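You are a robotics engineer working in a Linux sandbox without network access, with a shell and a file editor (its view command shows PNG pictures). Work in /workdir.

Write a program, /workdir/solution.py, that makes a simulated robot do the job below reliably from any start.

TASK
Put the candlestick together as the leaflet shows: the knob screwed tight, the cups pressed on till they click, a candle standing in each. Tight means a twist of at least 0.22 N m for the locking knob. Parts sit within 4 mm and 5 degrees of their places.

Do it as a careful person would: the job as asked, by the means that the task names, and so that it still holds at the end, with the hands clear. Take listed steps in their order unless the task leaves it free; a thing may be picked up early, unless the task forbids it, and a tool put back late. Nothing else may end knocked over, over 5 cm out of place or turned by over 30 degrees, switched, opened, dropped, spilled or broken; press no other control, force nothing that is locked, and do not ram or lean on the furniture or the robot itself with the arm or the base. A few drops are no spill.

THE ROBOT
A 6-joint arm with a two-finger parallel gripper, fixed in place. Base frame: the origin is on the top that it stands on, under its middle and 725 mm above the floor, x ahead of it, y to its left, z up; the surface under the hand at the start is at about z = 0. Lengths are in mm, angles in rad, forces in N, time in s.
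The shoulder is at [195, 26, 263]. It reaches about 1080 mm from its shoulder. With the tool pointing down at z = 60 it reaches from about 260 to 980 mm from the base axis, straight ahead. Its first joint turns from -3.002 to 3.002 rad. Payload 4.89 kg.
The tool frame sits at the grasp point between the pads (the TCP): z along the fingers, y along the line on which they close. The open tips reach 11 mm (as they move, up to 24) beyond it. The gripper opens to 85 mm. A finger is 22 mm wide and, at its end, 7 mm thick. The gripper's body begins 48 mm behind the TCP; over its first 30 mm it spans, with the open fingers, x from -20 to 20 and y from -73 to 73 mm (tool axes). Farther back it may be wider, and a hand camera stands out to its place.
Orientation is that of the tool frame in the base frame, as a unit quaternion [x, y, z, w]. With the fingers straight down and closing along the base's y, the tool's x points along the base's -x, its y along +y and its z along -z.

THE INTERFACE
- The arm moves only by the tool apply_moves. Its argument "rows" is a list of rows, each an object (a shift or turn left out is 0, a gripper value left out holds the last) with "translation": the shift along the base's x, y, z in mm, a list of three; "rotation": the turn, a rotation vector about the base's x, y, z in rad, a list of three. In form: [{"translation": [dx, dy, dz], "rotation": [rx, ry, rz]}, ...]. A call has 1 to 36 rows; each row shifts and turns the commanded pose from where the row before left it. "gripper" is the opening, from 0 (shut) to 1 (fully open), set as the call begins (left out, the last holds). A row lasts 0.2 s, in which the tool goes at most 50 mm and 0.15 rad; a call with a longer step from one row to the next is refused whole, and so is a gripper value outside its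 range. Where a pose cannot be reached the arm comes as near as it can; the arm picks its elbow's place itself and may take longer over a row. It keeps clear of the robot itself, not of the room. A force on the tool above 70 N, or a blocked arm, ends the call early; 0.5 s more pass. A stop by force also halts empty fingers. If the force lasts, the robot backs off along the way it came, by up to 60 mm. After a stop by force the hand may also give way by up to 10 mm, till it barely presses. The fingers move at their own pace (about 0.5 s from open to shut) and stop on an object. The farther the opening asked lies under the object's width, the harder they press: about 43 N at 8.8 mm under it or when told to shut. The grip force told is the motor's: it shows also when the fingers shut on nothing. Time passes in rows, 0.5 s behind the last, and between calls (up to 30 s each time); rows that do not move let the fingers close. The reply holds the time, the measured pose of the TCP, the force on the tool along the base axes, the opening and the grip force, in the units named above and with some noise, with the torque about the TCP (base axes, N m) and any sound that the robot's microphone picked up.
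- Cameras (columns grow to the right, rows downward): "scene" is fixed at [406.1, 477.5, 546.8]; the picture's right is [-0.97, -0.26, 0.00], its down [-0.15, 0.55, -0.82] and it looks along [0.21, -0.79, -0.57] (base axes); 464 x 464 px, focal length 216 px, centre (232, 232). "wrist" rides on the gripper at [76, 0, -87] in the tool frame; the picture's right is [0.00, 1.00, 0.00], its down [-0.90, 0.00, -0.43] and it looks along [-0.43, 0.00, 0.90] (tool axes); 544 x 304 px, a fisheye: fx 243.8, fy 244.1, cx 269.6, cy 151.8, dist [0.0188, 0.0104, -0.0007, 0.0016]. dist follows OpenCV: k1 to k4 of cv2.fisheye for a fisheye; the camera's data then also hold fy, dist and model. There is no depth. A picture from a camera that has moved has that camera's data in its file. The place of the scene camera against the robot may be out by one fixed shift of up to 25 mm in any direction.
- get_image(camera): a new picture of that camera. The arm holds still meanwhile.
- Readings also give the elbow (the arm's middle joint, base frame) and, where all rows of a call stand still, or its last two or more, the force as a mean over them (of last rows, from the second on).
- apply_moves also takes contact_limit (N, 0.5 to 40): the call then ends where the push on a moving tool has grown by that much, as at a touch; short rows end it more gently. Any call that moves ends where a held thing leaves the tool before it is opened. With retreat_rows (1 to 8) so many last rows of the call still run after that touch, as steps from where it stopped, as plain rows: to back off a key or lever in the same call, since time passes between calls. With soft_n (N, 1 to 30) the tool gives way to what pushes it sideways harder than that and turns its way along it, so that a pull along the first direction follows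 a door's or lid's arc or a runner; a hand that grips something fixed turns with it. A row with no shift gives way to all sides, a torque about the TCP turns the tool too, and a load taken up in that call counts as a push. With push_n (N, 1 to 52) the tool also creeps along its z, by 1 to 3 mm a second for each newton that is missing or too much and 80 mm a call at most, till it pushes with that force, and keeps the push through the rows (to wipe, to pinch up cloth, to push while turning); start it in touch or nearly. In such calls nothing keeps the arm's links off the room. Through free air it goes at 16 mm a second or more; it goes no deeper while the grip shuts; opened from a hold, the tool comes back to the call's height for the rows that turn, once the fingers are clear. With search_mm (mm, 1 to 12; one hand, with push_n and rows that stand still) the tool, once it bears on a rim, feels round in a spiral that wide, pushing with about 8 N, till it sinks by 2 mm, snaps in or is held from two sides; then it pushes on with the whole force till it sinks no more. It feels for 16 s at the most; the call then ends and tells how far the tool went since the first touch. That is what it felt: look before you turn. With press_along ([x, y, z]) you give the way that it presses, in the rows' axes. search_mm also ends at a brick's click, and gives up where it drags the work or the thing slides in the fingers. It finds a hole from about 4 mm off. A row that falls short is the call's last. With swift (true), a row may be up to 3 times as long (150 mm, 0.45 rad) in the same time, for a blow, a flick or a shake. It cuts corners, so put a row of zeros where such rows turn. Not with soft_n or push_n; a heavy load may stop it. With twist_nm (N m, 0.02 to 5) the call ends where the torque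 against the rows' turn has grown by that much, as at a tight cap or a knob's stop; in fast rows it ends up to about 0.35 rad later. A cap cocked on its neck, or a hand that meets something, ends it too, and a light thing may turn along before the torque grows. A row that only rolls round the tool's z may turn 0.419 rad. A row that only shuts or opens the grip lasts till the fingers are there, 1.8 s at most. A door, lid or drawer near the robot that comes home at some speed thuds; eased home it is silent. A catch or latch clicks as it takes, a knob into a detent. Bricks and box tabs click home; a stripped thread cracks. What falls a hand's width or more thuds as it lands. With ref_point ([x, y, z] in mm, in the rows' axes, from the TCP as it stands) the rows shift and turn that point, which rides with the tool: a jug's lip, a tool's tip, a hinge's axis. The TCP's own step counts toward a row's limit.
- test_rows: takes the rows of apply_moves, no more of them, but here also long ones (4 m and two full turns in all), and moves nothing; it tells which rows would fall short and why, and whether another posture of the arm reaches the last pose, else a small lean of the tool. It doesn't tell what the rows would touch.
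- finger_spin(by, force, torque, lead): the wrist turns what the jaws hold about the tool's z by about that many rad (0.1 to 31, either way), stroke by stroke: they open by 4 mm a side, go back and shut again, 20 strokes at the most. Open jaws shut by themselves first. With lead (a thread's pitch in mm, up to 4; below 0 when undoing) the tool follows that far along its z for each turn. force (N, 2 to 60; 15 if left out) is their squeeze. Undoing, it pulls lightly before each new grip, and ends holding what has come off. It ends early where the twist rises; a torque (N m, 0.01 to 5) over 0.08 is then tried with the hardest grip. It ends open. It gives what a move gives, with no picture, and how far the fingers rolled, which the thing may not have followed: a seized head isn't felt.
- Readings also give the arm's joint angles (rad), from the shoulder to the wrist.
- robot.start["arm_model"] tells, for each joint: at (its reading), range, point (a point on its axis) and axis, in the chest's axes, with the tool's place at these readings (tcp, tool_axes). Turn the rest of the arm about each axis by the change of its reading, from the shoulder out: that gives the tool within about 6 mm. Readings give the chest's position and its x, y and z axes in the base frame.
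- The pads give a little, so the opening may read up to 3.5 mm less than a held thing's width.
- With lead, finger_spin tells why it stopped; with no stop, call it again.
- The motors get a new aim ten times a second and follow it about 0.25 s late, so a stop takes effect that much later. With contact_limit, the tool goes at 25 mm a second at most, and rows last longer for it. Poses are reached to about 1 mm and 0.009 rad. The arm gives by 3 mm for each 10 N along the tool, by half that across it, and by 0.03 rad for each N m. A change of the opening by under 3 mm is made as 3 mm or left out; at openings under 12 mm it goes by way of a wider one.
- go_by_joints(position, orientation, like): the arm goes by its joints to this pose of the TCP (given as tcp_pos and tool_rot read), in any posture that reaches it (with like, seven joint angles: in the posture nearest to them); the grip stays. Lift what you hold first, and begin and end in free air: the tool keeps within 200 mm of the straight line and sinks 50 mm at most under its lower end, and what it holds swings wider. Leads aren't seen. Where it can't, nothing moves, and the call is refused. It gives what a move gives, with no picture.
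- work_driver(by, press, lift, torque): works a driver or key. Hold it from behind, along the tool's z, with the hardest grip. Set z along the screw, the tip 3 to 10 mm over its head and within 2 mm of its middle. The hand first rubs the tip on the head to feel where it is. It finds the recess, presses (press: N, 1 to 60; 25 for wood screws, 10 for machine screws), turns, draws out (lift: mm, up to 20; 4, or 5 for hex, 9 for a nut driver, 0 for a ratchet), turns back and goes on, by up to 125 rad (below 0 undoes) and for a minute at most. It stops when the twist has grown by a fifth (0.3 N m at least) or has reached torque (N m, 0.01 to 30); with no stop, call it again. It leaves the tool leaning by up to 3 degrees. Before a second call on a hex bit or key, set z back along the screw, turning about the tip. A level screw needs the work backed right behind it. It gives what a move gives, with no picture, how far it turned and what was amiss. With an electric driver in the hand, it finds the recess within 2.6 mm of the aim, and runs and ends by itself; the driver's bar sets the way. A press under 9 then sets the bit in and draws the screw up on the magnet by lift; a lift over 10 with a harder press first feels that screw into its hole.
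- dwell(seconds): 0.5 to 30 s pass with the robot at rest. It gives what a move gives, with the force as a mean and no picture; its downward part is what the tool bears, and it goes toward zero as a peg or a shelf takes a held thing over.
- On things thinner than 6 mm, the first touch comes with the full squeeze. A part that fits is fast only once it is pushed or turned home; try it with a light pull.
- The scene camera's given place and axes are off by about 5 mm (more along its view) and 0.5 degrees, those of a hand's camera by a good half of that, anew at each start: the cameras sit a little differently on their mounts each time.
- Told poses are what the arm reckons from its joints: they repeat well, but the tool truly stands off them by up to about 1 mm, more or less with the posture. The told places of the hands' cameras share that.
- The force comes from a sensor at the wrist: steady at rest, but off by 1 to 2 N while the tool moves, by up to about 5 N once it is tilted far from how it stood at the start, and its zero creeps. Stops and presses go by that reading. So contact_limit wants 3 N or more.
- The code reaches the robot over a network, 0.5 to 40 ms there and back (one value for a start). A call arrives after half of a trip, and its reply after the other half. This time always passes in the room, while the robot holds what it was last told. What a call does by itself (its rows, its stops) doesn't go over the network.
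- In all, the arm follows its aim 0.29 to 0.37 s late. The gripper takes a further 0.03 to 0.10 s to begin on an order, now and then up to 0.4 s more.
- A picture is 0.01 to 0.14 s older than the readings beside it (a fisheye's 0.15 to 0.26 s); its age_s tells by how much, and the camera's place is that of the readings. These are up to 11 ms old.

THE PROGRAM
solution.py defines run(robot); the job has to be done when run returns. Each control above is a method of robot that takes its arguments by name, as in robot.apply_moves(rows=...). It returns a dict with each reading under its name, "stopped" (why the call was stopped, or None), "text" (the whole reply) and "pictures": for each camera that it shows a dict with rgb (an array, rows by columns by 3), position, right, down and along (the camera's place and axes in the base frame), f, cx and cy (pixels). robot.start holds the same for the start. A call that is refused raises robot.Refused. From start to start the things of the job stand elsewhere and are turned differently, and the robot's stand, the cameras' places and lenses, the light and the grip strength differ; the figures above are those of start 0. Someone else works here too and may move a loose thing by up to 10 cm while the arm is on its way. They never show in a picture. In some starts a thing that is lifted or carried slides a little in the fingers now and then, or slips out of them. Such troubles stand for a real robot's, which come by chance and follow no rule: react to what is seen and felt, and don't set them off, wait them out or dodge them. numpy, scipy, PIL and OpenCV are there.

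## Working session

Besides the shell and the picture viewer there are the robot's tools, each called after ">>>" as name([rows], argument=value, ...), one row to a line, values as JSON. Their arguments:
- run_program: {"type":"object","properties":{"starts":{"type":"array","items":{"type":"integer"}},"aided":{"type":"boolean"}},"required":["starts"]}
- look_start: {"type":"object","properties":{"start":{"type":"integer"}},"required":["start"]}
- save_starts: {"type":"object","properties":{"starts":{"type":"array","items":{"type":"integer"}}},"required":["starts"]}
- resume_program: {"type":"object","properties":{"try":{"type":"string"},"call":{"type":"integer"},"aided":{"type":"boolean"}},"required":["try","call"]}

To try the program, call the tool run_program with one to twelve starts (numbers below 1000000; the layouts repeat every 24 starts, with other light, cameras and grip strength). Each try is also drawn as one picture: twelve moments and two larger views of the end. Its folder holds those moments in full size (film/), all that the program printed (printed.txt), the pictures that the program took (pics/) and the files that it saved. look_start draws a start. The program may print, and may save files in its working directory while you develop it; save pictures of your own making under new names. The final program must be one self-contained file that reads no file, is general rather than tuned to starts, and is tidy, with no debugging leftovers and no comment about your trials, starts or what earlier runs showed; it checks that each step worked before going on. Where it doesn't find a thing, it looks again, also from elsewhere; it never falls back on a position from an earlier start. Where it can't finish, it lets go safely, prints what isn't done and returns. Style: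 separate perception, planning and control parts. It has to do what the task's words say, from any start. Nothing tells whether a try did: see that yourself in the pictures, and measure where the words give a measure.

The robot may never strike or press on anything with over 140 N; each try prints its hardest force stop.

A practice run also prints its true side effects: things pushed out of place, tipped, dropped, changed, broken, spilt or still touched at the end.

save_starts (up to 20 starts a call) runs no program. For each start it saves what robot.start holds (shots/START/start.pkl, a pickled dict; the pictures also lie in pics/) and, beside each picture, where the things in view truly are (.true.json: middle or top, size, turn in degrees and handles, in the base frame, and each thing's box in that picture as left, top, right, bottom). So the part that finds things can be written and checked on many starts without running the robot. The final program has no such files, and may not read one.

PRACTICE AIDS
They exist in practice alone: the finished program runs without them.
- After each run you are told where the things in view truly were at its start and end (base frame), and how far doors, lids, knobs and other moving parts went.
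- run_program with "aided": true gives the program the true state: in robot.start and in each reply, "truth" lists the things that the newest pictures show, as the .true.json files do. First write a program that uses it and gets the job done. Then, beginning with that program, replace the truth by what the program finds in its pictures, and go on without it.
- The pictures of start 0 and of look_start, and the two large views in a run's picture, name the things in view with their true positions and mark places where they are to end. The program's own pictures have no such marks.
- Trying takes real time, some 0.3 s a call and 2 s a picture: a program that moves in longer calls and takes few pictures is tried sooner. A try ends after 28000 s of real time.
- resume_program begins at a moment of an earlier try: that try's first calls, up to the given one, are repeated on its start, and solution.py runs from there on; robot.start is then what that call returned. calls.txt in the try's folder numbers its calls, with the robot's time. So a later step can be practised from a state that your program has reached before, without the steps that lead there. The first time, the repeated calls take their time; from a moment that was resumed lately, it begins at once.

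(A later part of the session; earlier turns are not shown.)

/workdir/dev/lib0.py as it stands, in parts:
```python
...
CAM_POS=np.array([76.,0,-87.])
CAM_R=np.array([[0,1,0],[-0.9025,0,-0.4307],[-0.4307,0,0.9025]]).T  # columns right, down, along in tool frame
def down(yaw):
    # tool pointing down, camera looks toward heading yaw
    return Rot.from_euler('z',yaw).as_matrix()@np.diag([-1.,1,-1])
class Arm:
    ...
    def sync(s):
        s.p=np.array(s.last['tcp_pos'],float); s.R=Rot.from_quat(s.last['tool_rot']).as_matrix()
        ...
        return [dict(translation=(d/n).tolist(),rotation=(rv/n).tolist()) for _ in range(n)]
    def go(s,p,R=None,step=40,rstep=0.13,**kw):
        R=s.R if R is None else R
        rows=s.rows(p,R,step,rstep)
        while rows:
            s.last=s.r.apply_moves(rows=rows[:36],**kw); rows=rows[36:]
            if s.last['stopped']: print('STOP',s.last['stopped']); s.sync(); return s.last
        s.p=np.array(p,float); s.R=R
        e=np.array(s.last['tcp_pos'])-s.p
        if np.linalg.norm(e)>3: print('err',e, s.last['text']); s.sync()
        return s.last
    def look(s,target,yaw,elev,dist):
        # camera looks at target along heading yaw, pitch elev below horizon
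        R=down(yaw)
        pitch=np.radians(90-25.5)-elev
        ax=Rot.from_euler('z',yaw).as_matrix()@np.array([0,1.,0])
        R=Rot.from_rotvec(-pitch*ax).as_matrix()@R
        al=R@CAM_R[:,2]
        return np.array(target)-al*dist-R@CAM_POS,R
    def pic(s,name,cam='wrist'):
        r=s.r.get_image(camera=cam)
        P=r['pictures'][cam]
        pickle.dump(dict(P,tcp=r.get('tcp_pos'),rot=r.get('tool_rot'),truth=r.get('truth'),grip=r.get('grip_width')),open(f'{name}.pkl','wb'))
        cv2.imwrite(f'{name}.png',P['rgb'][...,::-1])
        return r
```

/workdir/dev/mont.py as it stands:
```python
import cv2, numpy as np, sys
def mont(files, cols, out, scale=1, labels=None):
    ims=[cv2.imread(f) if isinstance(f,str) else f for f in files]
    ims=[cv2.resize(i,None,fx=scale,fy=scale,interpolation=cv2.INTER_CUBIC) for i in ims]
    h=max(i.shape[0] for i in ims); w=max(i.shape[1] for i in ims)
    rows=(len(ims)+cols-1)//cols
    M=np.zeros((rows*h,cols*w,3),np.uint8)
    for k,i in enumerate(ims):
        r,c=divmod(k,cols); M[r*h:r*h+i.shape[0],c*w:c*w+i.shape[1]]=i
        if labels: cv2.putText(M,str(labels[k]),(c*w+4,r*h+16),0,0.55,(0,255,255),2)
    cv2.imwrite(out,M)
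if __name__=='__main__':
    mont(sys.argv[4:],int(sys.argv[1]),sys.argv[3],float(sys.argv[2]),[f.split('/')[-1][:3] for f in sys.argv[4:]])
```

View /workdir/view/a.png

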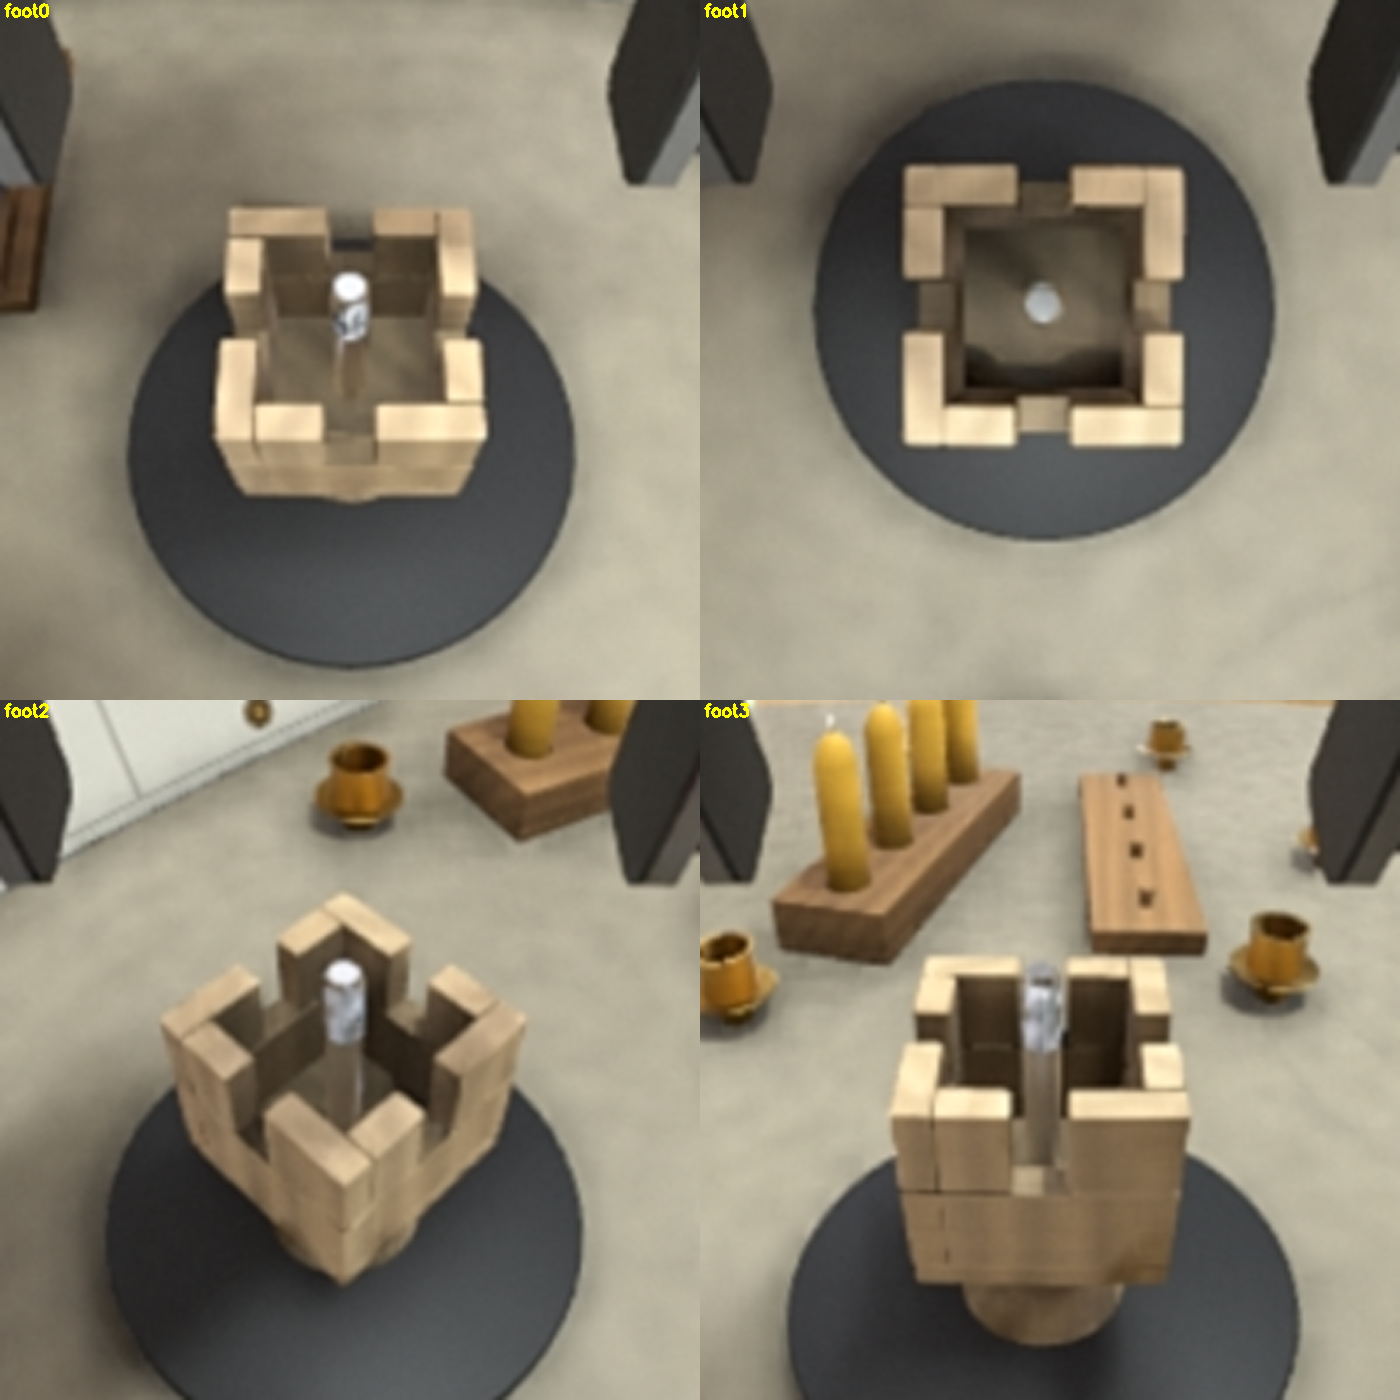

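View /workdir/view/b.png

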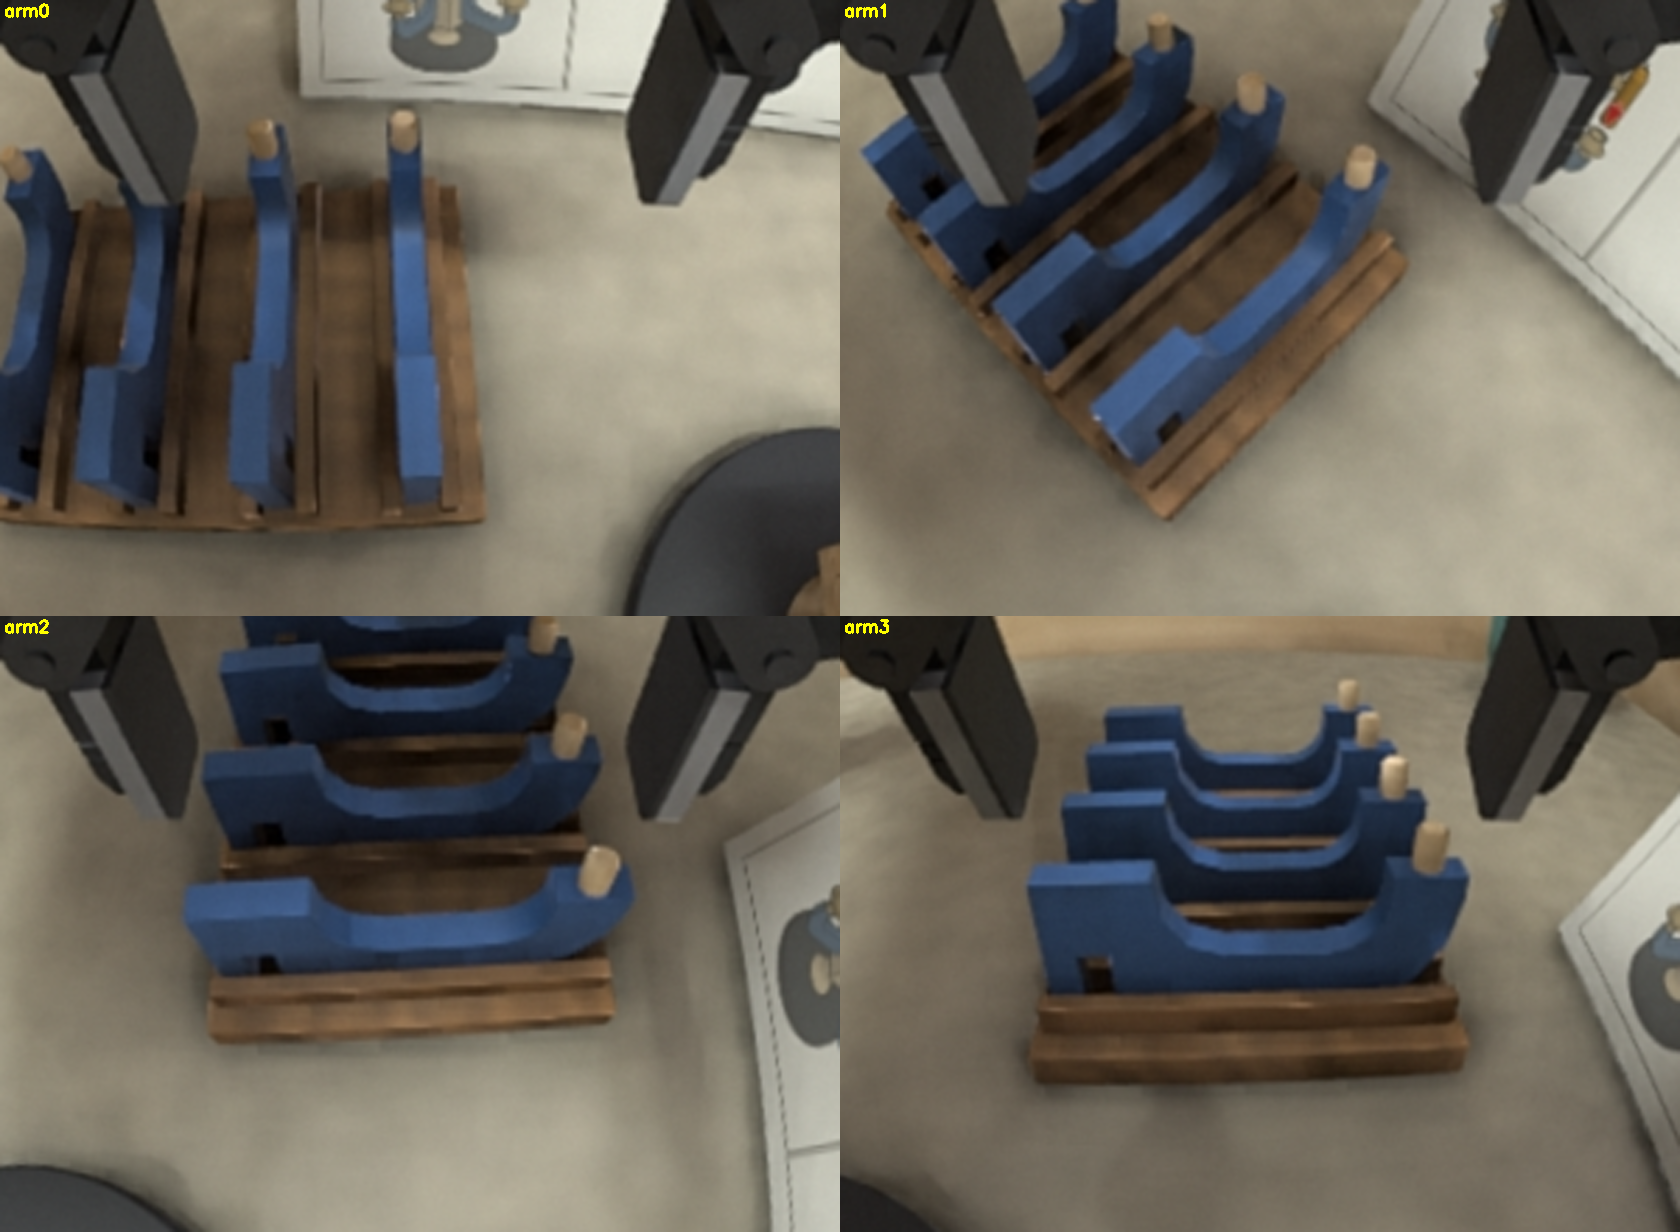

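View /workdir/view/c.png

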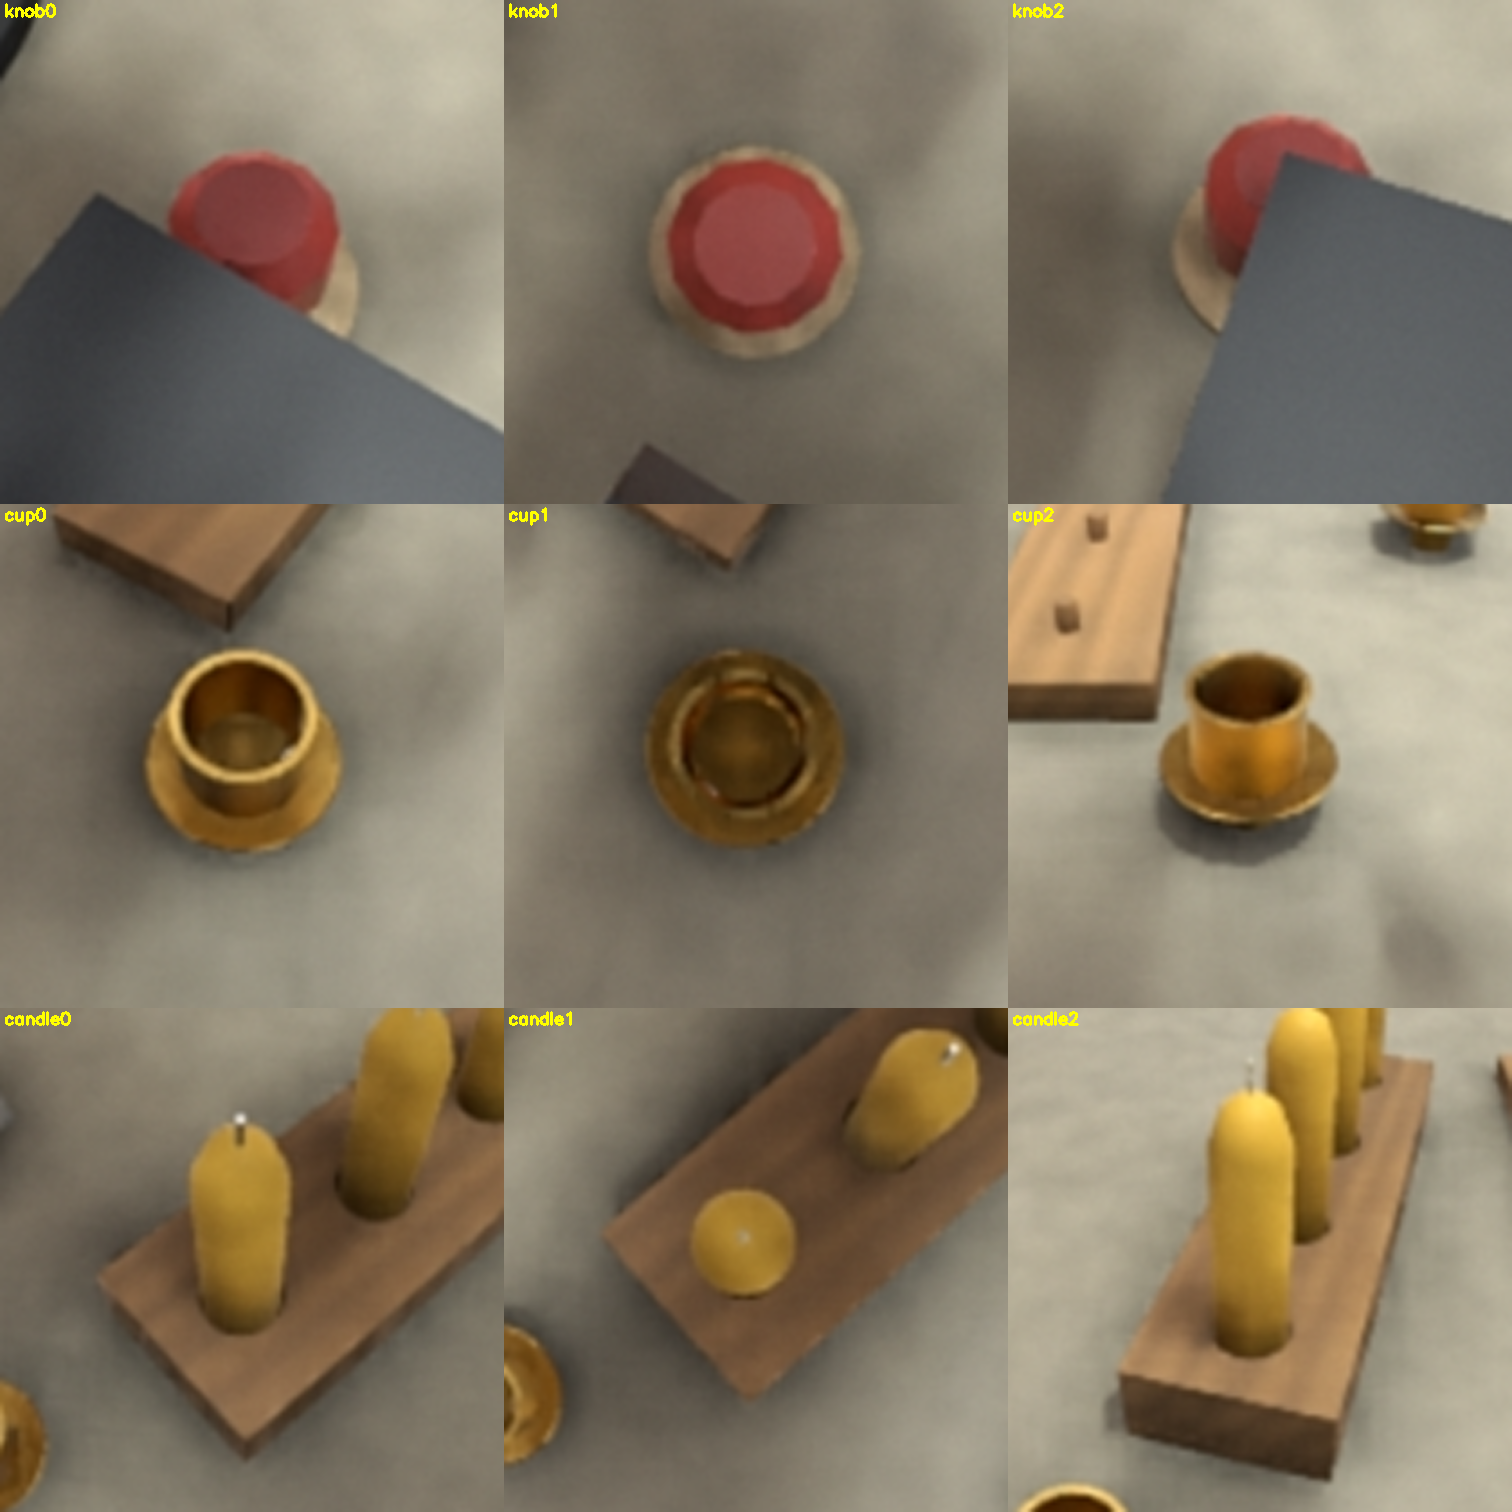

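```bash
cd /workdir; python3 - <<'E'
import pickle,numpy as np
from scipy.spatial.transform import Rotation as Rot
np.set_printoptions(precision=4,suppress=True,linewidth=200)
for i in range(0,24,2):
    d=pickle.load(open(f'shots/{i}/start.pkl','rb')); w=d['pictures']['wrist']
    R=Rot.from_quat(d['tool_rot']).as_matrix()
    print(i,(R.T@(w['position']-np.array(d['tcp_pos']))).round(1),R.T@w['along'],R.T@w['right'],w['f'],w['fy'],w['cx'],w['cy'],w['dist'],w['rgb'].shape,d['arm_model']['range'][-1])
E
cd runs/004_start16; python3 ../../dev/mont.py 2 1.3 ../../view/a.png knob0.png knob1.png knob2.png foot1.png
```

```text
0 [ 76.5   0.3 -86. ] [-0.4307  0.      0.9025] [-0.0007  1.     -0.0003] 243.8 244.1 269.6 151.8 [ 0.0188  0.0104 -0.0007  0.0016] (304, 544, 3) [-3.05433, 3.05433]
2 [ 76.3   0.  -86.4] [-0.4306  0.0003  0.9025] [-0.0006  1.     -0.0006] 243.8 244.1 269.6 151.8 [ 0.0188  0.0104 -0.0007  0.0016] (304, 544, 3) [-3.05433, 3.05433]
4 [ 76.3   0.1 -86.4] [-0.4284 -0.0014  0.9036] [0.0013 1.     0.0021] 243.8 244.1 269.6 151.8 [ 0.0188  0.0104 -0.0007  0.0016] (304, 544, 3) [-3.05433, 3.05433]
6 [ 76.6  -0.2 -86.5] [-0.4303  0.001   0.9027] [ 0.0008  1.     -0.0008] 243.8 244.1 269.6 151.8 [ 0.0188  0.0104 -0.0007  0.0016] (304, 544, 3) [-3.05433, 3.05433]
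8 [ 75.9   0.2 -86.2] [-0.4309  0.      0.9024] [0.0019 1.     0.0009] 243.8 244.1 269.6 151.8 [ 0.0188  0.0104 -0.0007  0.0016] (304, 544, 3) [-3.05433, 3.05433]
10 [ 76.1  -0.1 -86. ] [-0.431  -0.0019  0.9024] [-0.0036  1.      0.0003] 243.8 244.1 269.6 151.8 [ 0.0188  0.0104 -0.0007  0.0016] (304, 544, 3) [-3.05433, 3.05433]
12 [ 76.2  -0.3 -86.2] [-0.4304 -0.0011  0.9026] [-0.0016  1.      0.0005] 243.8 244.1 269.6 151.8 [ 0.0188  0.0104 -0.0007  0.0016] (304, 544, 3) [-3.05433, 3.05433]
14 [ 76.9  -0.  -86.2] [-0.4294  0.0026  0.9031] [ 0.0008  1.     -0.0024] 243.8 244.1 269.6 151.8 [ 0.0188  0.0104 -0.0007  0.0016] (304, 544, 3) [-3.05433, 3.05433]
16 [ 75.9  -0.1 -86.2] [-0.4315  0.0015  0.9021] [ 0.0006  1.     -0.0014] 243.8 244.1 269.6 151.8 [ 0.0188  0.0104 -0.0007  0.0016] (304, 544, 3) [-3.05433, 3.05433]
18 [ 75.9   0.1 -85.9] [-0.4303  0.0001  0.9027] [-0.0014  1.     -0.0007] 243.8 244.1 269.6 151.8 [ 0.0188  0.0104 -0.0007  0.0016] (304, 544, 3) [-3.05433, 3.05433]
20 [ 76.5  -0.6 -86.6] [-0.4304  0.0007  0.9026] [ 0.0016  1.     -0.    ] 243.8 244.1 269.6 151.8 [ 0.0188  0.0104 -0.0007  0.0016] (304, 544, 3) [-3.05433, 3.05433]
22 [ 76.4  -0.1 -86.4] [-0.4308 -0.0002  0.9025] [0.0001 1.     0.0001] 243.8 244.1 269.6 151.8 [ 0.0188  0.0104 -0.0007  0.0016] (304, 544, 3) [-3.05433, 3.05433]
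```

View /workdir/view/a.png

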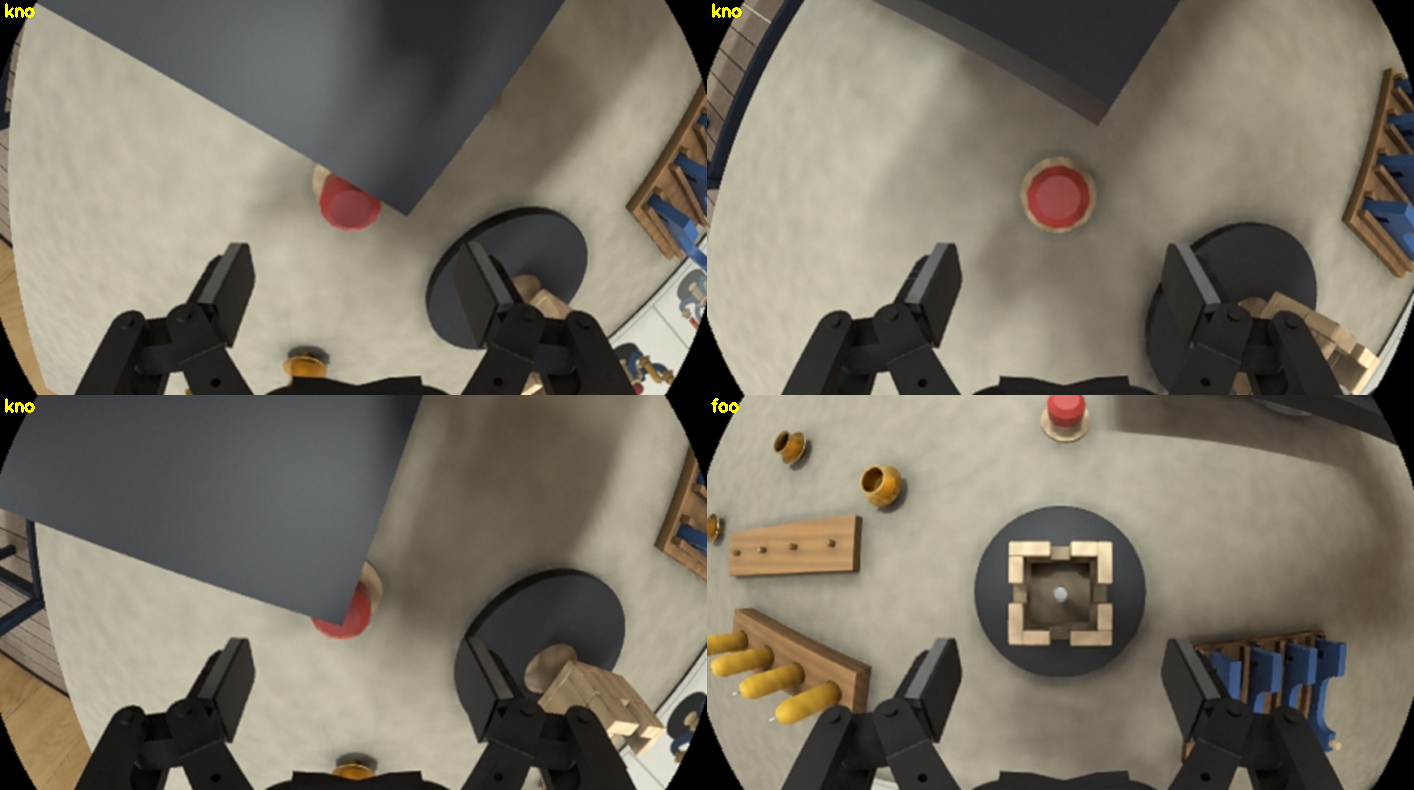

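```bash
cd /workdir; cat dev/lib0.py > solution.py; cat >> solution.py <<'E'
def run(robot):
    a=Arm(robot)
    F=np.array([525,-45,100.])
    k=0
    for e,d,ys in ((64.5,150,(-2.3,-1.57,-0.8,0,0.8,1.57,2.3)),(85,150,(1.57,0,-1.57)),(25,170,(-1.57,0,0.75,1.57))):
        for y in ys:
            p,R=a.look(F,y,np.radians(e),d); 
            if e==25: a.go([a.p[0],a.p[1],200]); a.go([F[0],F[1],200],down(y)); a.go([p[0],p[1],200],R)
            r=a.go(p,R); q=a.pic(f'foot{k:02d}'); k+=1
            P=q['pictures']['wrist']; Rt=Rot.from_quat(r['tool_rot']).as_matrix()
            print((Rt.T@(P['position']-np.array(r['tcp_pos']))).round(2), (a.R.T@(P['position']-a.p)).round(2), (np.array(r['tcp_pos'])-a.p).round(2),(a.R.T@P['along']).round(4),(a.R.T@P['right']).round(4))
    a.go([a.p[0],a.p[1],220]); a.go([650,-150,220],down(0))
    F=np.array([779,-256,40.]); y0=np.radians(-35)
    for k,(y,e,d) in enumerate([(0,64.5,150),(-0.8,64.5,150),(0.8,64.5,150),(1.57,64.5,150),(0.3,35,170),(0,35,170),(-0.3,35,170),(0,20,190),(0,85,160)]):
        p,R=a.look(F+[0,0,20],y+y0,np.radians(e),d); 
        a.go([a.p[0],a.p[1],140]); a.go([p[0],p[1],140],R)
        a.go(p,R); a.pic(f'arm{k}')
    a.go([a.p[0],a.p[1],200]); a.go([600,-200,200],down(-1))
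    for nm,F,y0 in (('knob',[569,-295,20.],-1.57),('cup',[650,-321,20.],-1.57),('candle',[417,-347,80.],-2.2)):
      for k,(y,e,d) in enumerate([(0,64.5,150),(1.2,64.5,150),(-0.7,64.5,150),(0,85,150),(0,40,160),(0,22,165)]):
        p,R=a.look(np.array(F),y+y0,np.radians(e),d); 
        a.go([a.p[0],a.p[1],150]); a.go([p[0],p[1],150],R)
        print(nm,k,p)
        a.go(p,R); a.pic(f'{nm}{k}')
      a.go([a.p[0],a.p[1],200]); a.go([a.p[0],a.p[1],200],down(-1.5))
E
python3 - <<'E'
import sys; sys.path.insert(0,'/workdir/dev')
from lib0 import *
a=Arm.__new__(Arm)
for e,d,z in ((22,165,20),(40,160,20),(20,190,60),(85,150,100),(25,170,100),(64.5,150,20),(85,150,20)):
    p,R=a.look(np.array([0,0,z]),0,np.radians(e),d); print(e,p.round(),(p+R@CAM_POS).round(), R[:,2].round(2))
E
```

```text
22 [-38.   0.  69.] [-153.    0.   82.] [ 0.68  0.   -0.74]
40 [-17.   0.  75.] [-123.    0.  123.] [ 0.41  0.   -0.91]
20 [-63.   0. 116.] [-179.    0.  125.] [ 0.7   0.   -0.71]
85 [ 28.   0. 141.] [-13.   0. 249.] [-0.35  0.   -0.94]
25 [-40.   0. 153.] [-154.    0.  172.] [ 0.64  0.   -0.77]
64.5 [11.  0. 68.] [-65.   0. 155.] [ 0.  0. -1.]
85 [28.  0. 61.] [-13.   0. 169.] [-0.35  0.   -0.94]
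```

>>> run_program(starts=[9], aided=true)

```text
start 9: the program ran to its end; ended at 180 s after 158 calls; force stops 0; side effects: none; picture: runs/005_start9/film.png
truly, at the start (base frame, mm): candlestick foot middle [525.0, -45.0, 57.0], turned -178.0 degrees; candlestick arm middle [882.0, -329.0, 40.0], turned -125.0 degrees; taper candle middle [417.0, -347.0, 54.0], turned 174.0 degrees; candlestick arm middle [848.0, -305.0, 40.0], turned -125.0 degrees; taper candle middle [367.0, -342.0, 54.0], turned 174.0 degrees; candlestick arm middle [814.0, -280.0, 40.0], turned -125.0 degrees; taper candle middle [317.0, -337.0, 54.0], turned 174.0 degrees; candlestick arm middle [779.0, -256.0, 40.0], turned -125.0 degrees; taper candle middle [267.0, -332.0, 54.0], turned 174.0 degrees; candle cup middle [650.0, -321.0, 18.0], turned -100.0 degrees; candle cup middle [219.0, -139.0, 18.0], turned 68.0 degrees; candle cup middle [119.0, -298.0, 18.0], turned -77.0 degrees; candle cup middle [196.0, -440.0, 18.0], turned -111.0 degrees; locking knob middle [569.0, -295.0, 20.0], turned -156.0 degrees
truly, at the end (base frame, mm): candlestick foot middle [525.0, -45.0, 57.0], turned -178.0 degrees; candlestick arm middle [882.0, -329.0, 40.0], turned -125.0 degrees; taper candle middle [417.0, -347.0, 54.0], turned 174.0 degrees; candlestick arm middle [848.0, -305.0, 40.0], turned -125.0 degrees; taper candle middle [367.0, -342.0, 54.0], turned 174.0 degrees; candlestick arm middle [814.0, -280.0, 40.0], turned -125.0 degrees; taper candle middle [317.0, -337.0, 54.0], turned 174.0 degrees; candlestick arm middle [779.0, -256.0, 40.0], turned -125.0 degrees; taper candle middle [267.0, -332.0, 54.0], turned 174.0 degrees; candle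 cup middle [650.0, -321.0, 18.0], turned -100.0 degrees; candle cup middle [219.0, -139.0, 18.0], turned 68.0 degrees; candle cup middle [119.0, -298.0, 18.0], turned -77.0 degrees; candle cup middle [196.0, -440.0, 18.0], turned -111.0 degrees; locking knob middle [569.0, -295.0, 20.0], turned -156.0 degrees; candle holder middle [342.0, -340.0, 14.0], turned 174.0 degrees; cup holder middle [290.0, -215.0, 12.0], turned 180.0 degrees
999e-01  2.200e-03]
[ 76.22   0.28 -86.29] [ 75.5    0.15 -86.12] [ 0.19  0.61 -0.28] [-0.4272 -0.0018  0.9041] [0.0015 1.     0.0027]
[ 76.12   0.12 -86.22] [ 75.68  -0.36 -86.62] [0.49 0.9  0.32] [-0.4279 -0.0031  0.9038] [-0.0022  1.      0.0023]
[ 76.17   0.28 -86.32] [ 75.82   0.49 -85.97] [-0.02  0.29 -0.42] [-0.4296 -0.0018  0.9031] [-4.0e-04  1.0e+00  1.9e-03]
[ 76.49  -0.15 -86.36] [ 76.33   1.8  -85.89] [ 0.19  1.2  -0.42] [-0.4318 -0.0062  0.902 ] [-0.0065  1.      0.0038]
[ 76.35  -0.34 -86.22] [ 76.12  -0.29 -86.18] [ 0.08  0.31 -0.32] [-4.272e-01 -2.000e-04  9.042e-01] [-0.0027  1.     -0.001 ]
[ 76.44  -0.14 -86.49] [ 77.63   0.72 -86.77] [ 0.63  1.09 -0.52] [-0.4311 -0.0022  0.9024] [-3.9e-03  1.0e+00  6.0e-04]
[ 76.87   0.22 -86.72] [ 76.5   0.9 -86.1] [ 0.61  0.7  -0.72] [-0.4271  0.0016  0.9042] [-0.0026  1.     -0.0029]
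[ 7.698e+01  5.000e-02 -8.649e+01] [ 76.81   0.7  -85.97] [ 0.14  0.54 -0.22] [-0.4302 -0.0017  0.9027] [-5.1e-03  1.0e+00 -6.0e-04]
[ 76.56   0.19 -86.6 ] [ 7.665e+01  8.000e-02 -8.544e+01] [ 0.23  0.71 -0.72] [-0.4302 -0.001   0.9027] [-1.9e-03  1.0e+00  1.0e-04]
knob 0 [ 569.00907414 -306.39499639   68.375     ]
knob 1 [ 579.6238701  -299.12060785   68.375     ]
knob 2 [ 561.66608207 -303.72121968   68.375     ]
knob 3 [ 569.02199029 -322.61465291   61.32090405]
knob 4 [ 568.98618088 -277.64641886   75.17112265]
knob 5 [ 568.96958877 -256.8106284    68.98038299]
cup 0 [ 650.00907414 -332.39499639   68.375     ]
cup 1 [ 660.6238701  -325.12060785   68.375     ]
cup 2 [ 642.66608207 -329.72121968   68.375     ]
cup 3 [ 650.02199029 -348.61465291   61.32090405]
cup 4 [ 649.98618088 -303.64641886   75.17112265]
cup 5 [ 649.96958877 -282.8106284    68.98038299]
candle 0 [ 410.29402977 -356.21281652  128.375     ]
candle 1 [ 423.15674478 -356.58856187  128.375     ]
candle 2 [ 405.93593171 -349.72624611  128.375     ]
candle 3 [ 400.74874076 -369.32635465  121.32090405]
err [3.18739487 0.16968761 0.9       ] time: 172.7
tcp_pos: [430.4, -332.8, 150.9]
tool_rot: [0.872, 0.442, -0.188, 0.098]
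force: [0.4, -0.4, -0.1]
torque: [0.06, 0.03, -0.02]
grip_width: 85.1
grip_force: 0.0
joint angles: [-0.803, 0.316, 0.0, 2.145, 2.543, 1.991, 1.382]
elbow: [157.0, -90.0, 666.9]
joints allow a turn about the tool's z of: [1.571, -4.363]
chest position: [0.0, 0.1, 263.0]
chest axes: [[1.0, 0.0, 0.0], [0.0, 1.0, 0.0], [0.0, 0.0, 1.0]]
candle 4 [ 427.21260513 -332.96968761  135.17112265]
candle 5 [ 439.47449498 -316.12402061  128.98038299]
```

```bash
cd /workdir; cat dev/lib0.py > solution.py; cat >> solution.py <<'E'
def run(robot):
    np.set_printoptions(precision=4,suppress=True,linewidth=200)
    a=Arm(robot)
    def show(tag,r):
        P=robot.get_image(camera='wrist')['pictures']['wrist']
        Rc=np.array([P['right'],P['down'],P['along']]).T
        Rt=Rc@CAM_R.T
        print(tag,r['time'],r['tcp_pos'],r['tool_rot'],(P['position']-Rt@CAM_POS).round(2),Rot.from_matrix(Rt).as_quat().round(4),r['force'],P['age_s'])
        return P['rgb'].astype(np.float32).mean(2)
    Z=dict(translation=[0,0,0])
    for n in (0,1,2,3):
        a.go([500,80,170],down(0))
        rows=a.rows([500,-45,170],down(0.3),step=45)+[Z]*n
        r=robot.apply_moves(rows=rows); i0=show(f'n{n}',r)
        r=robot.dwell(seconds=1); i1=show('dwell',r)
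        print('shift',cv2.phaseCorrelate(i0[20:170,150:400].copy(),i1[20:170,150:400].copy()))
        a.last=r; a.sync()
    for k in range(4):
        r=robot.apply_moves(rows=[Z]); show('zero',r)
    for k in range(6):
        r=robot.apply_moves(rows=[dict(translation=[0.2,0,0]),Z]); show('small',r)
    a.last=r; a.sync()
    a.go([600,100,100],down(0),gripper=0)
    r=a.go([600,100,40]); print(r['text'])
    r=robot.apply_moves(rows=[dict(translation=[0,0,-2])]*20,contact_limit=5); print(r['text'])
    for k in range(3):
        r=robot.apply_moves(rows=[Z,Z]); print(r['tcp_pos'],r['force'])
    for k in range(3):
        r=robot.apply_moves(rows=[dict(translation=[0,0,-1]),Z,Z,Z]); print(r['tcp_pos'],r['force'])
    for k in range(2):
        r=robot.apply_moves(rows=[Z,Z]); print(r['tcp_pos'],r['force'])
    r=robot.apply_moves(rows=[dict(translation=[0,0,20]),Z,Z,Z]); print(r['tcp_pos'],r['force'])
    print(robot.test_rows(rows=[dict(translation=[-450,-300,0]),dict(translation=[900,0,0])]))
E
```

```text
(no output)
```

>>> run_program(starts=[9])

```text
start 9: the program ran to its end; ended at 44 s after 53 calls; force stops 0; side effects: none; picture: runs/006_start9/film.png
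truly, at the start (base frame, mm): candlestick foot middle [525.0, -45.0, 57.0], turned -178.0 degrees; candlestick arm middle [882.0, -329.0, 40.0], turned -125.0 degrees; taper candle middle [417.0, -347.0, 54.0], turned 174.0 degrees; candlestick arm middle [848.0, -305.0, 40.0], turned -125.0 degrees; taper candle middle [367.0, -342.0, 54.0], turned 174.0 degrees; candlestick arm middle [814.0, -280.0, 40.0], turned -125.0 degrees; taper candle middle [317.0, -337.0, 54.0], turned 174.0 degrees; candlestick arm middle [779.0, -256.0, 40.0], turned -125.0 degrees; taper candle middle [267.0, -332.0, 54.0], turned 174.0 degrees; candle cup middle [650.0, -321.0, 18.0], turned -100.0 degrees; candle cup middle [219.0, -139.0, 18.0], turned 68.0 degrees; candle cup middle [119.0, -298.0, 18.0], turned -77.0 degrees; candle cup middle [196.0, -440.0, 18.0], turned -111.0 degrees; locking knob middle [569.0, -295.0, 20.0], turned -156.0 degrees
truly, at the end (base frame, mm): candlestick foot middle [525.0, -45.0, 57.0], turned -178.0 degrees; candlestick arm middle [882.0, -329.0, 40.0], turned -125.0 degrees; taper candle middle [417.0, -347.0, 54.0], turned 174.0 degrees; candlestick arm middle [848.0, -305.0, 40.0], turned -125.0 degrees; taper candle middle [367.0, -342.0, 54.0], turned 174.0 degrees; candlestick arm middle [814.0, -280.0, 40.0], turned -125.0 degrees; taper candle middle [317.0, -337.0, 54.0], turned 174.0 degrees; candlestick arm middle [779.0, -256.0, 40.0], turned -125.0 degrees; taper candle middle [267.0, -332.0, 54.0], turned 174.0 degrees; candle cup middle [650.0, -321.0, 18.0], turned -100.0 degrees; candle cup middle [219.0, -139.0, 18.0], turned 68.0 degrees; candle cup middle [119.0, -298.0, 18.0], turned -77.0 degrees; candle cup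 middle [196.0, -440.0, 18.0], turned -111.0 degrees; locking knob middle [569.0, -295.0, 20.0], turned -156.0 degrees; cup holder middle [290.0, -215.0, 12.0], turned 180.0 degrees
all 22.8 [500.7, -44.7, 170.9] [-0.149, 0.989, 0.0, -0.001] [500.28 -45.01 169.93] [-0.1485  0.9889 -0.0006 -0.001 ] [0.6, 0.0, 0.0] 0.207
small 23.9 [500.7, -44.7, 170.9] [-0.149, 0.989, 0.0, -0.001] [500.28 -45.01 169.93] [-0.1485  0.9889 -0.0006 -0.001 ] [0.5, 0.0, -0.2] 0.203
small 24.9 [500.7, -44.7, 170.9] [-0.149, 0.989, 0.0, -0.001] [500.3  -45.01 169.93] [-0.1485  0.9889 -0.0006 -0.001 ] [0.7, 0.0, 0.0] 0.231
small 26.0 [500.7, -44.7, 170.9] [-0.149, 0.989, 0.0, -0.001] [500.3  -45.01 169.93] [-0.1485  0.9889 -0.0006 -0.001 ] [0.7, 0.1, 0.2] 0.227
small 27.0 [501.9, -45.0, 170.7] [-0.149, 0.989, 0.0, -0.001] [501.21 -45.19 169.96] [-0.1485  0.9889 -0.0005 -0.0009] [0.1, 0.1, 0.7] 0.222
small 28.1 [501.9, -45.0, 170.7] [-0.149, 0.989, 0.0, -0.001] [501.21 -45.19 170.06] [-0.1485  0.9889 -0.0005 -0.0009] [0.1, 0.1, 0.6] 0.217
time: 30.8
tcp_pos: [599.6, 100.1, 39.7]
tool_rot: [-0.003, 1.0, 0.001, 0.002]
force: [0.6, 0.1, 0.2]
torque: [-0.03, 0.07, -0.01]
grip_width: 0.0
grip_force: 23.1
joint angles: [-0.065, 0.578, 0.0, 2.032, 2.613, 1.569, -0.07]
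elbow: [292.1, -8.0, 618.9]
joints allow a turn about the tool's z of: [2.967, -2.967]
chest position: [0.0, 0.1, 263.0]
chest axes: [[1.0, 0.0, 0.0], [0.0, 1.0, 0.0], [0.0, 0.0, 1.0]]
time: 33.4
tcp_pos: [599.5, 99.7, 24.0]
tool_rot: [-0.003, 1.0, 0.0, 0.003]
force: [0.5, 0.3, 1.0]
torque: [-0.04, 0.06, 0.02]
grip_width: 0.0
grip_force: 23.3
joint angles: [-0.065, 0.614, 0.0, 2.033, 2.651, 1.569, -0.07]
elbow: [305.0, -9.0, 610.9]
joints allow a turn about the tool's z of: [2.967, -2.967]
chest position: [0.0, 0.1, 263.0]
chest axes: [[1.0, 0.0, 0.0], [0.0, 1.0, 0.0], [0.0, 0.0, 1.0]]
stopped in row 10: the force on the tool changed by as much as was asked; the commanded pose now lies on the row's line, as far along as the tool got
[599.4, 99.7, 24.0] [0.2, 0.2, 0.6]
[599.4, 99.7, 24.0] [0.3, 0.3, 0.7]
[599.4, 99.7, 24.0] [0.3, 0.3, 0.8]
[599.5, 99.7, 23.9] [-0.1, 0.2, 3.3]
[599.5, 99.7, 23.9] [-0.8, 0.4, 5.9]
[599.5, 99.7, 23.9] [-1.8, 0.1, 8.6]
[599.5, 99.7, 23.9] [-1.5, 0.3, 8.5]
[599.5, 99.7, 23.9] [-1.5, 0.4, 8.5]
[599.5, 99.8, 41.1] [0.5, 0.0, 0.3]
{'stopped': None, 'text': "would fall short: row 1, 2 (row 1: the arm would meet the robot's body; short by 218.0 mm and 0.0 rad; no clear posture reaches the last pose from here)", 'would fall short': "row 1, 2 (row 1: the arm would meet the robot's body; short by 218.0 mm and 0.0 rad; no clear posture reaches the last pose from here)", 'pictures': {}}
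```

```bash
cd /workdir; cat $(ls -d runs/*start9 | tail -1)/printed.txt | cut -c1-900
```

```text
n0 2.9 [499.3, -45.5, 170.2] [-0.149, 0.989, 0.001, 0.001] [498.54 -45.78 169.72] [-0.1486  0.9889  0.0005  0.    ] [0.3, 0.0, 0.8] 0.233
dwell 4.4 [499.4, -45.0, 170.4] [-0.148, 0.989, -0.001, 0.0] [498.67 -45.32 169.63] [-0.1479  0.989  -0.0015 -0.0003] [0.4, 0.0, 0.5] 0.222
shift ((3.5612705962489315, 0.2915346955233531), 0.9239877079264323)
n1 7.3 [500.2, -45.7, 169.3] [-0.151, 0.988, 0.001, 0.0] [499.67 -45.69 168.6 ] [-0.1519  0.9884  0.     -0.0007] [0.6, 0.0, -0.2] 0.228
dwell 8.8 [500.3, -45.5, 169.3] [-0.151, 0.988, 0.0, -0.001] [499.79 -45.43 168.68] [-0.1516  0.9884 -0.0005 -0.0007] [0.3, 0.1, 0.2] 0.217
shift ((0.4180383610616474, -0.3032364244302528), 0.9897968291219076)
n2 12.0 [499.6, -45.2, 170.1] [-0.148, 0.989, 0.002, 0.0] [499.33 -45.43 169.21] [-0.1483  0.9889  0.0005 -0.0007] [0.7, 0.7, 0.2] 0.223
dwell 13.5 [499.7, -45.1, 170.1] [-0.148, 0.989, 0.001, 0.0] [499.34 -45.4  169.21] [-0.1481  0.989   0.0004 -0.0007] [0.6, 0.9, 0.2] 0.223
shift ((-0.03251414616937609, -0.04996846236822705), 0.9972714184570313)
n3 16.8 [500.7, -44.7, 170.8] [-0.149, 0.989, 0.0, -0.001] [500.28 -45.   169.93] [-0.1486  0.9889 -0.0006 -0.001 ] [0.9, 0.2, 0.0] 0.206
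dwell 18.3 [500.7, -44.7, 170.9] [-0.149, 0.989, 0.0, -0.001] [500.3  -45.01 169.93] [-0.1485  0.9889 -0.0006 -0.001 ] [0.6, 0.0, 0.1] 0.219
shift ((-0.006097001214797615, -0.021534043357675614), 1.0027987247721355)
zero 19.2 [500.7, -44.7, 170.9] [-0.149, 0.989, 0.0, -0.001] [500.3  -45.01 169.93] [-0.1485  0.9889 -0.0006 -0.001 ] [0.9, 0.1, 0.0] 0.214
zero 20.0 [500.7, -44.7, 170.9] [-0.149, 0.989, 0.0, -0.001] [500.28 -45.01 169.93] [-0.1485  0.9889 -0.0006 -0.001 ] [0.6, 0.2, 0.0] 0.232
zero 20.9 [500.7, -44.7, 170.9] [-0.149, 0.989, 0.0, -0.001] [500.28 -45.01 169.93] [-0.1485  0.9889 -0.0006 -0.001 ] [0.7, 0.1, 0.0] 0.217
zero 21.7 [500.7, -44.7, 170.9] [-0.149, 0.989, 0.0, -0.001] [500.28 -45.   169.93] [-0.1485  0.9889 -0.0006 -0.001 ] [0.7, 0.4, 0.2] 0.212
small 22.8 [500.7, -44.7, 170.9] [-0.149, 0.989, 0.0, -0.001] [500.28 -45.01 169.93] [-0.1485  0.9889 -0.0006 -0.001 ] [0.6, 0.0, 0.0] 0.207
small 23.9 [500.7, -44.7, 170.9] [-0.149, 0.989, 0.0, -0.001] [500.28 -45.01 169.93] [-0.1485  0.9889 -0.0006 -0.001 ] [0.5, 0.0, -0.2] 0.203
small 24.9 [500.7, -44.7, 170.9] [-0.149, 0.989, 0.0, -0.001] [500.3  -45.01 169.93] [-0.1485  0.9889 -0.0006 -0.001 ] [0.7, 0.0, 0.0] 0.231
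small 26.0 [500.7, -44.7, 170.9] [-0.149, 0.989, 0.0, -0.001] [500.3  -45.01 169.93] [-0.1485  0.9889 -0.0006 -0.001 ] [0.7, 0.1, 0.2] 0.227
small 27.0 [501.9, -45.0, 170.7] [-0.149, 0.989, 0.0, -0.001] [501.21 -45.19 169.96] [-0.1485  0.9889 -0.0005 -0.0009] [0.1, 0.1, 0.7] 0.222
small 28.1 [501.9, -45.0, 170.7] [-0.149, 0.989, 0.0, -0.001] [501.21 -45.19 170.06] [-0.1485  0.9889 -0.0005 -0.0009] [0.1, 0.1, 0.6] 0.217
time: 30.8
tcp_pos: [599.6, 100.1, 39.7]
tool_rot: [-0.003, 1.0, 0.001, 0.002]
force: [0.6, 0.1, 0.2]
torque: [-0.03, 0.07, -0.01]
grip_width: 0.0
grip_force: 23.1
joint angles: [-0.065, 0.578, 0.0, 2.032, 2.613, 1.569, -0.07]
elbow: [292.1, -8.0, 618.9]
joints allow a turn about the tool's z of: [2.967, -2.967]
chest position: [0.0, 0.1, 263.0]
chest axes: [[1.0, 0.0, 0.0], [0.0, 1.0, 0.0], [0.0, 0.0, 1.0]]
time: 33.4
tcp_pos: [599.5, 99.7, 24.0]
tool_rot: [-0.003, 1.0, 0.0, 0.003]
force: [0.5, 0.3, 1.0]
torque: [-0.04, 0.06, 0.02]
grip_width: 0.0
grip_force: 23.3
joint angles: [-0.065, 0.614, 0.0, 2.033, 2.651, 1.569, -0.07]
elbow: [305.0, -9.0, 610.9]
joints allow a turn about the tool's z of: [2.967, -2.967]
chest position: [0.0, 0.1, 263.0]
chest axes: [[1.0, 0.0, 0.0], [0.0, 1.0, 0.0], [0.0, 0.0, 1.0]]
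stopped in row 10: the force on the tool changed by as much as was asked; the commanded pose now lies on the row's line, as far along as the tool got
[599.4, 99.7, 24.0] [0.2, 0.2, 0.6]
[599.4, 99.7, 24.0] [0.3, 0.3, 0.7]
[599.4, 99.7, 24.0] [0.3, 0.3, 0.8]
[599.5, 99.7, 23.9] [-0.1, 0.2, 3.3]
[599.5, 99.7, 23.9] [-0.8, 0.4, 5.9]
[599.5, 99.7, 23.9] [-1.8, 0.1, 8.6]
[599.5, 99.7, 23.9] [-1.5, 0.3, 8.5]
[599.5, 99.7, 23.9] [-1.5, 0.4, 8.5]
[599.5, 99.8, 41.1] [0.5, 0.0, 0.3]
{'stopped': None, 'text': "would fall short: row 1, 2 (row 1: the arm would meet the robot's body; short by 218.0 mm and 0.0 rad; no clear posture reaches the last pose from here)", 'would fall short': "row 1, 2 (row 1: the arm would meet the robot's body; short by 218.0 mm and 0.0 rad; no clear posture reaches the last pose from here)", 'pictures': {}}
```

```bash
cd /workdir; python3 - <<'E'
s=open('dev/lib0.py').read()
s=s.replace("rows=s.rows(p,R,step,rstep)\n","rows=s.rows(p,R,step,rstep)+[dict(translation=[0,0,0])]*settle\n").replace("def go(s,p,R=None,step=40,rstep=0.13,**kw)","def go(s,p,R=None,step=40,rstep=0.13,settle=0,**kw)")
s=s.replace("if np.linalg.norm(e)>3: print('err',e, s.last['text']); s.sync()","if np.linalg.norm(e)>6: print('err',e, s.last['text']); s.sync()")
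s=s.replace("tcp=r.get('tcp_pos'),rot=r.get('tool_rot'),truth=r.get('truth'),grip=r.get('grip_width')","tcp=s.last['tcp_pos'],rot=s.last['tool_rot'],truth=r.get('truth'),grip=s.last['grip_width'],q=s.last['joint angles']")
open('dev/lib0.py','w').write(s)
t=open('runs/005_start9/solution.py').read(); t=t[t.index('def run'):]
t=t.replace("r=a.go(p,R); q","r=a.go(p,R,settle=3); q").replace("a.go(p,R); a.pic","a.go(p,R,settle=3); a.pic").replace("print(nm,k,p)","")
t='\n'.join(l for l in t.split('\n') if 'print((Rt' not in l)
open('solution.py','w').write(s+t)
E
```

```text
(no output)
```

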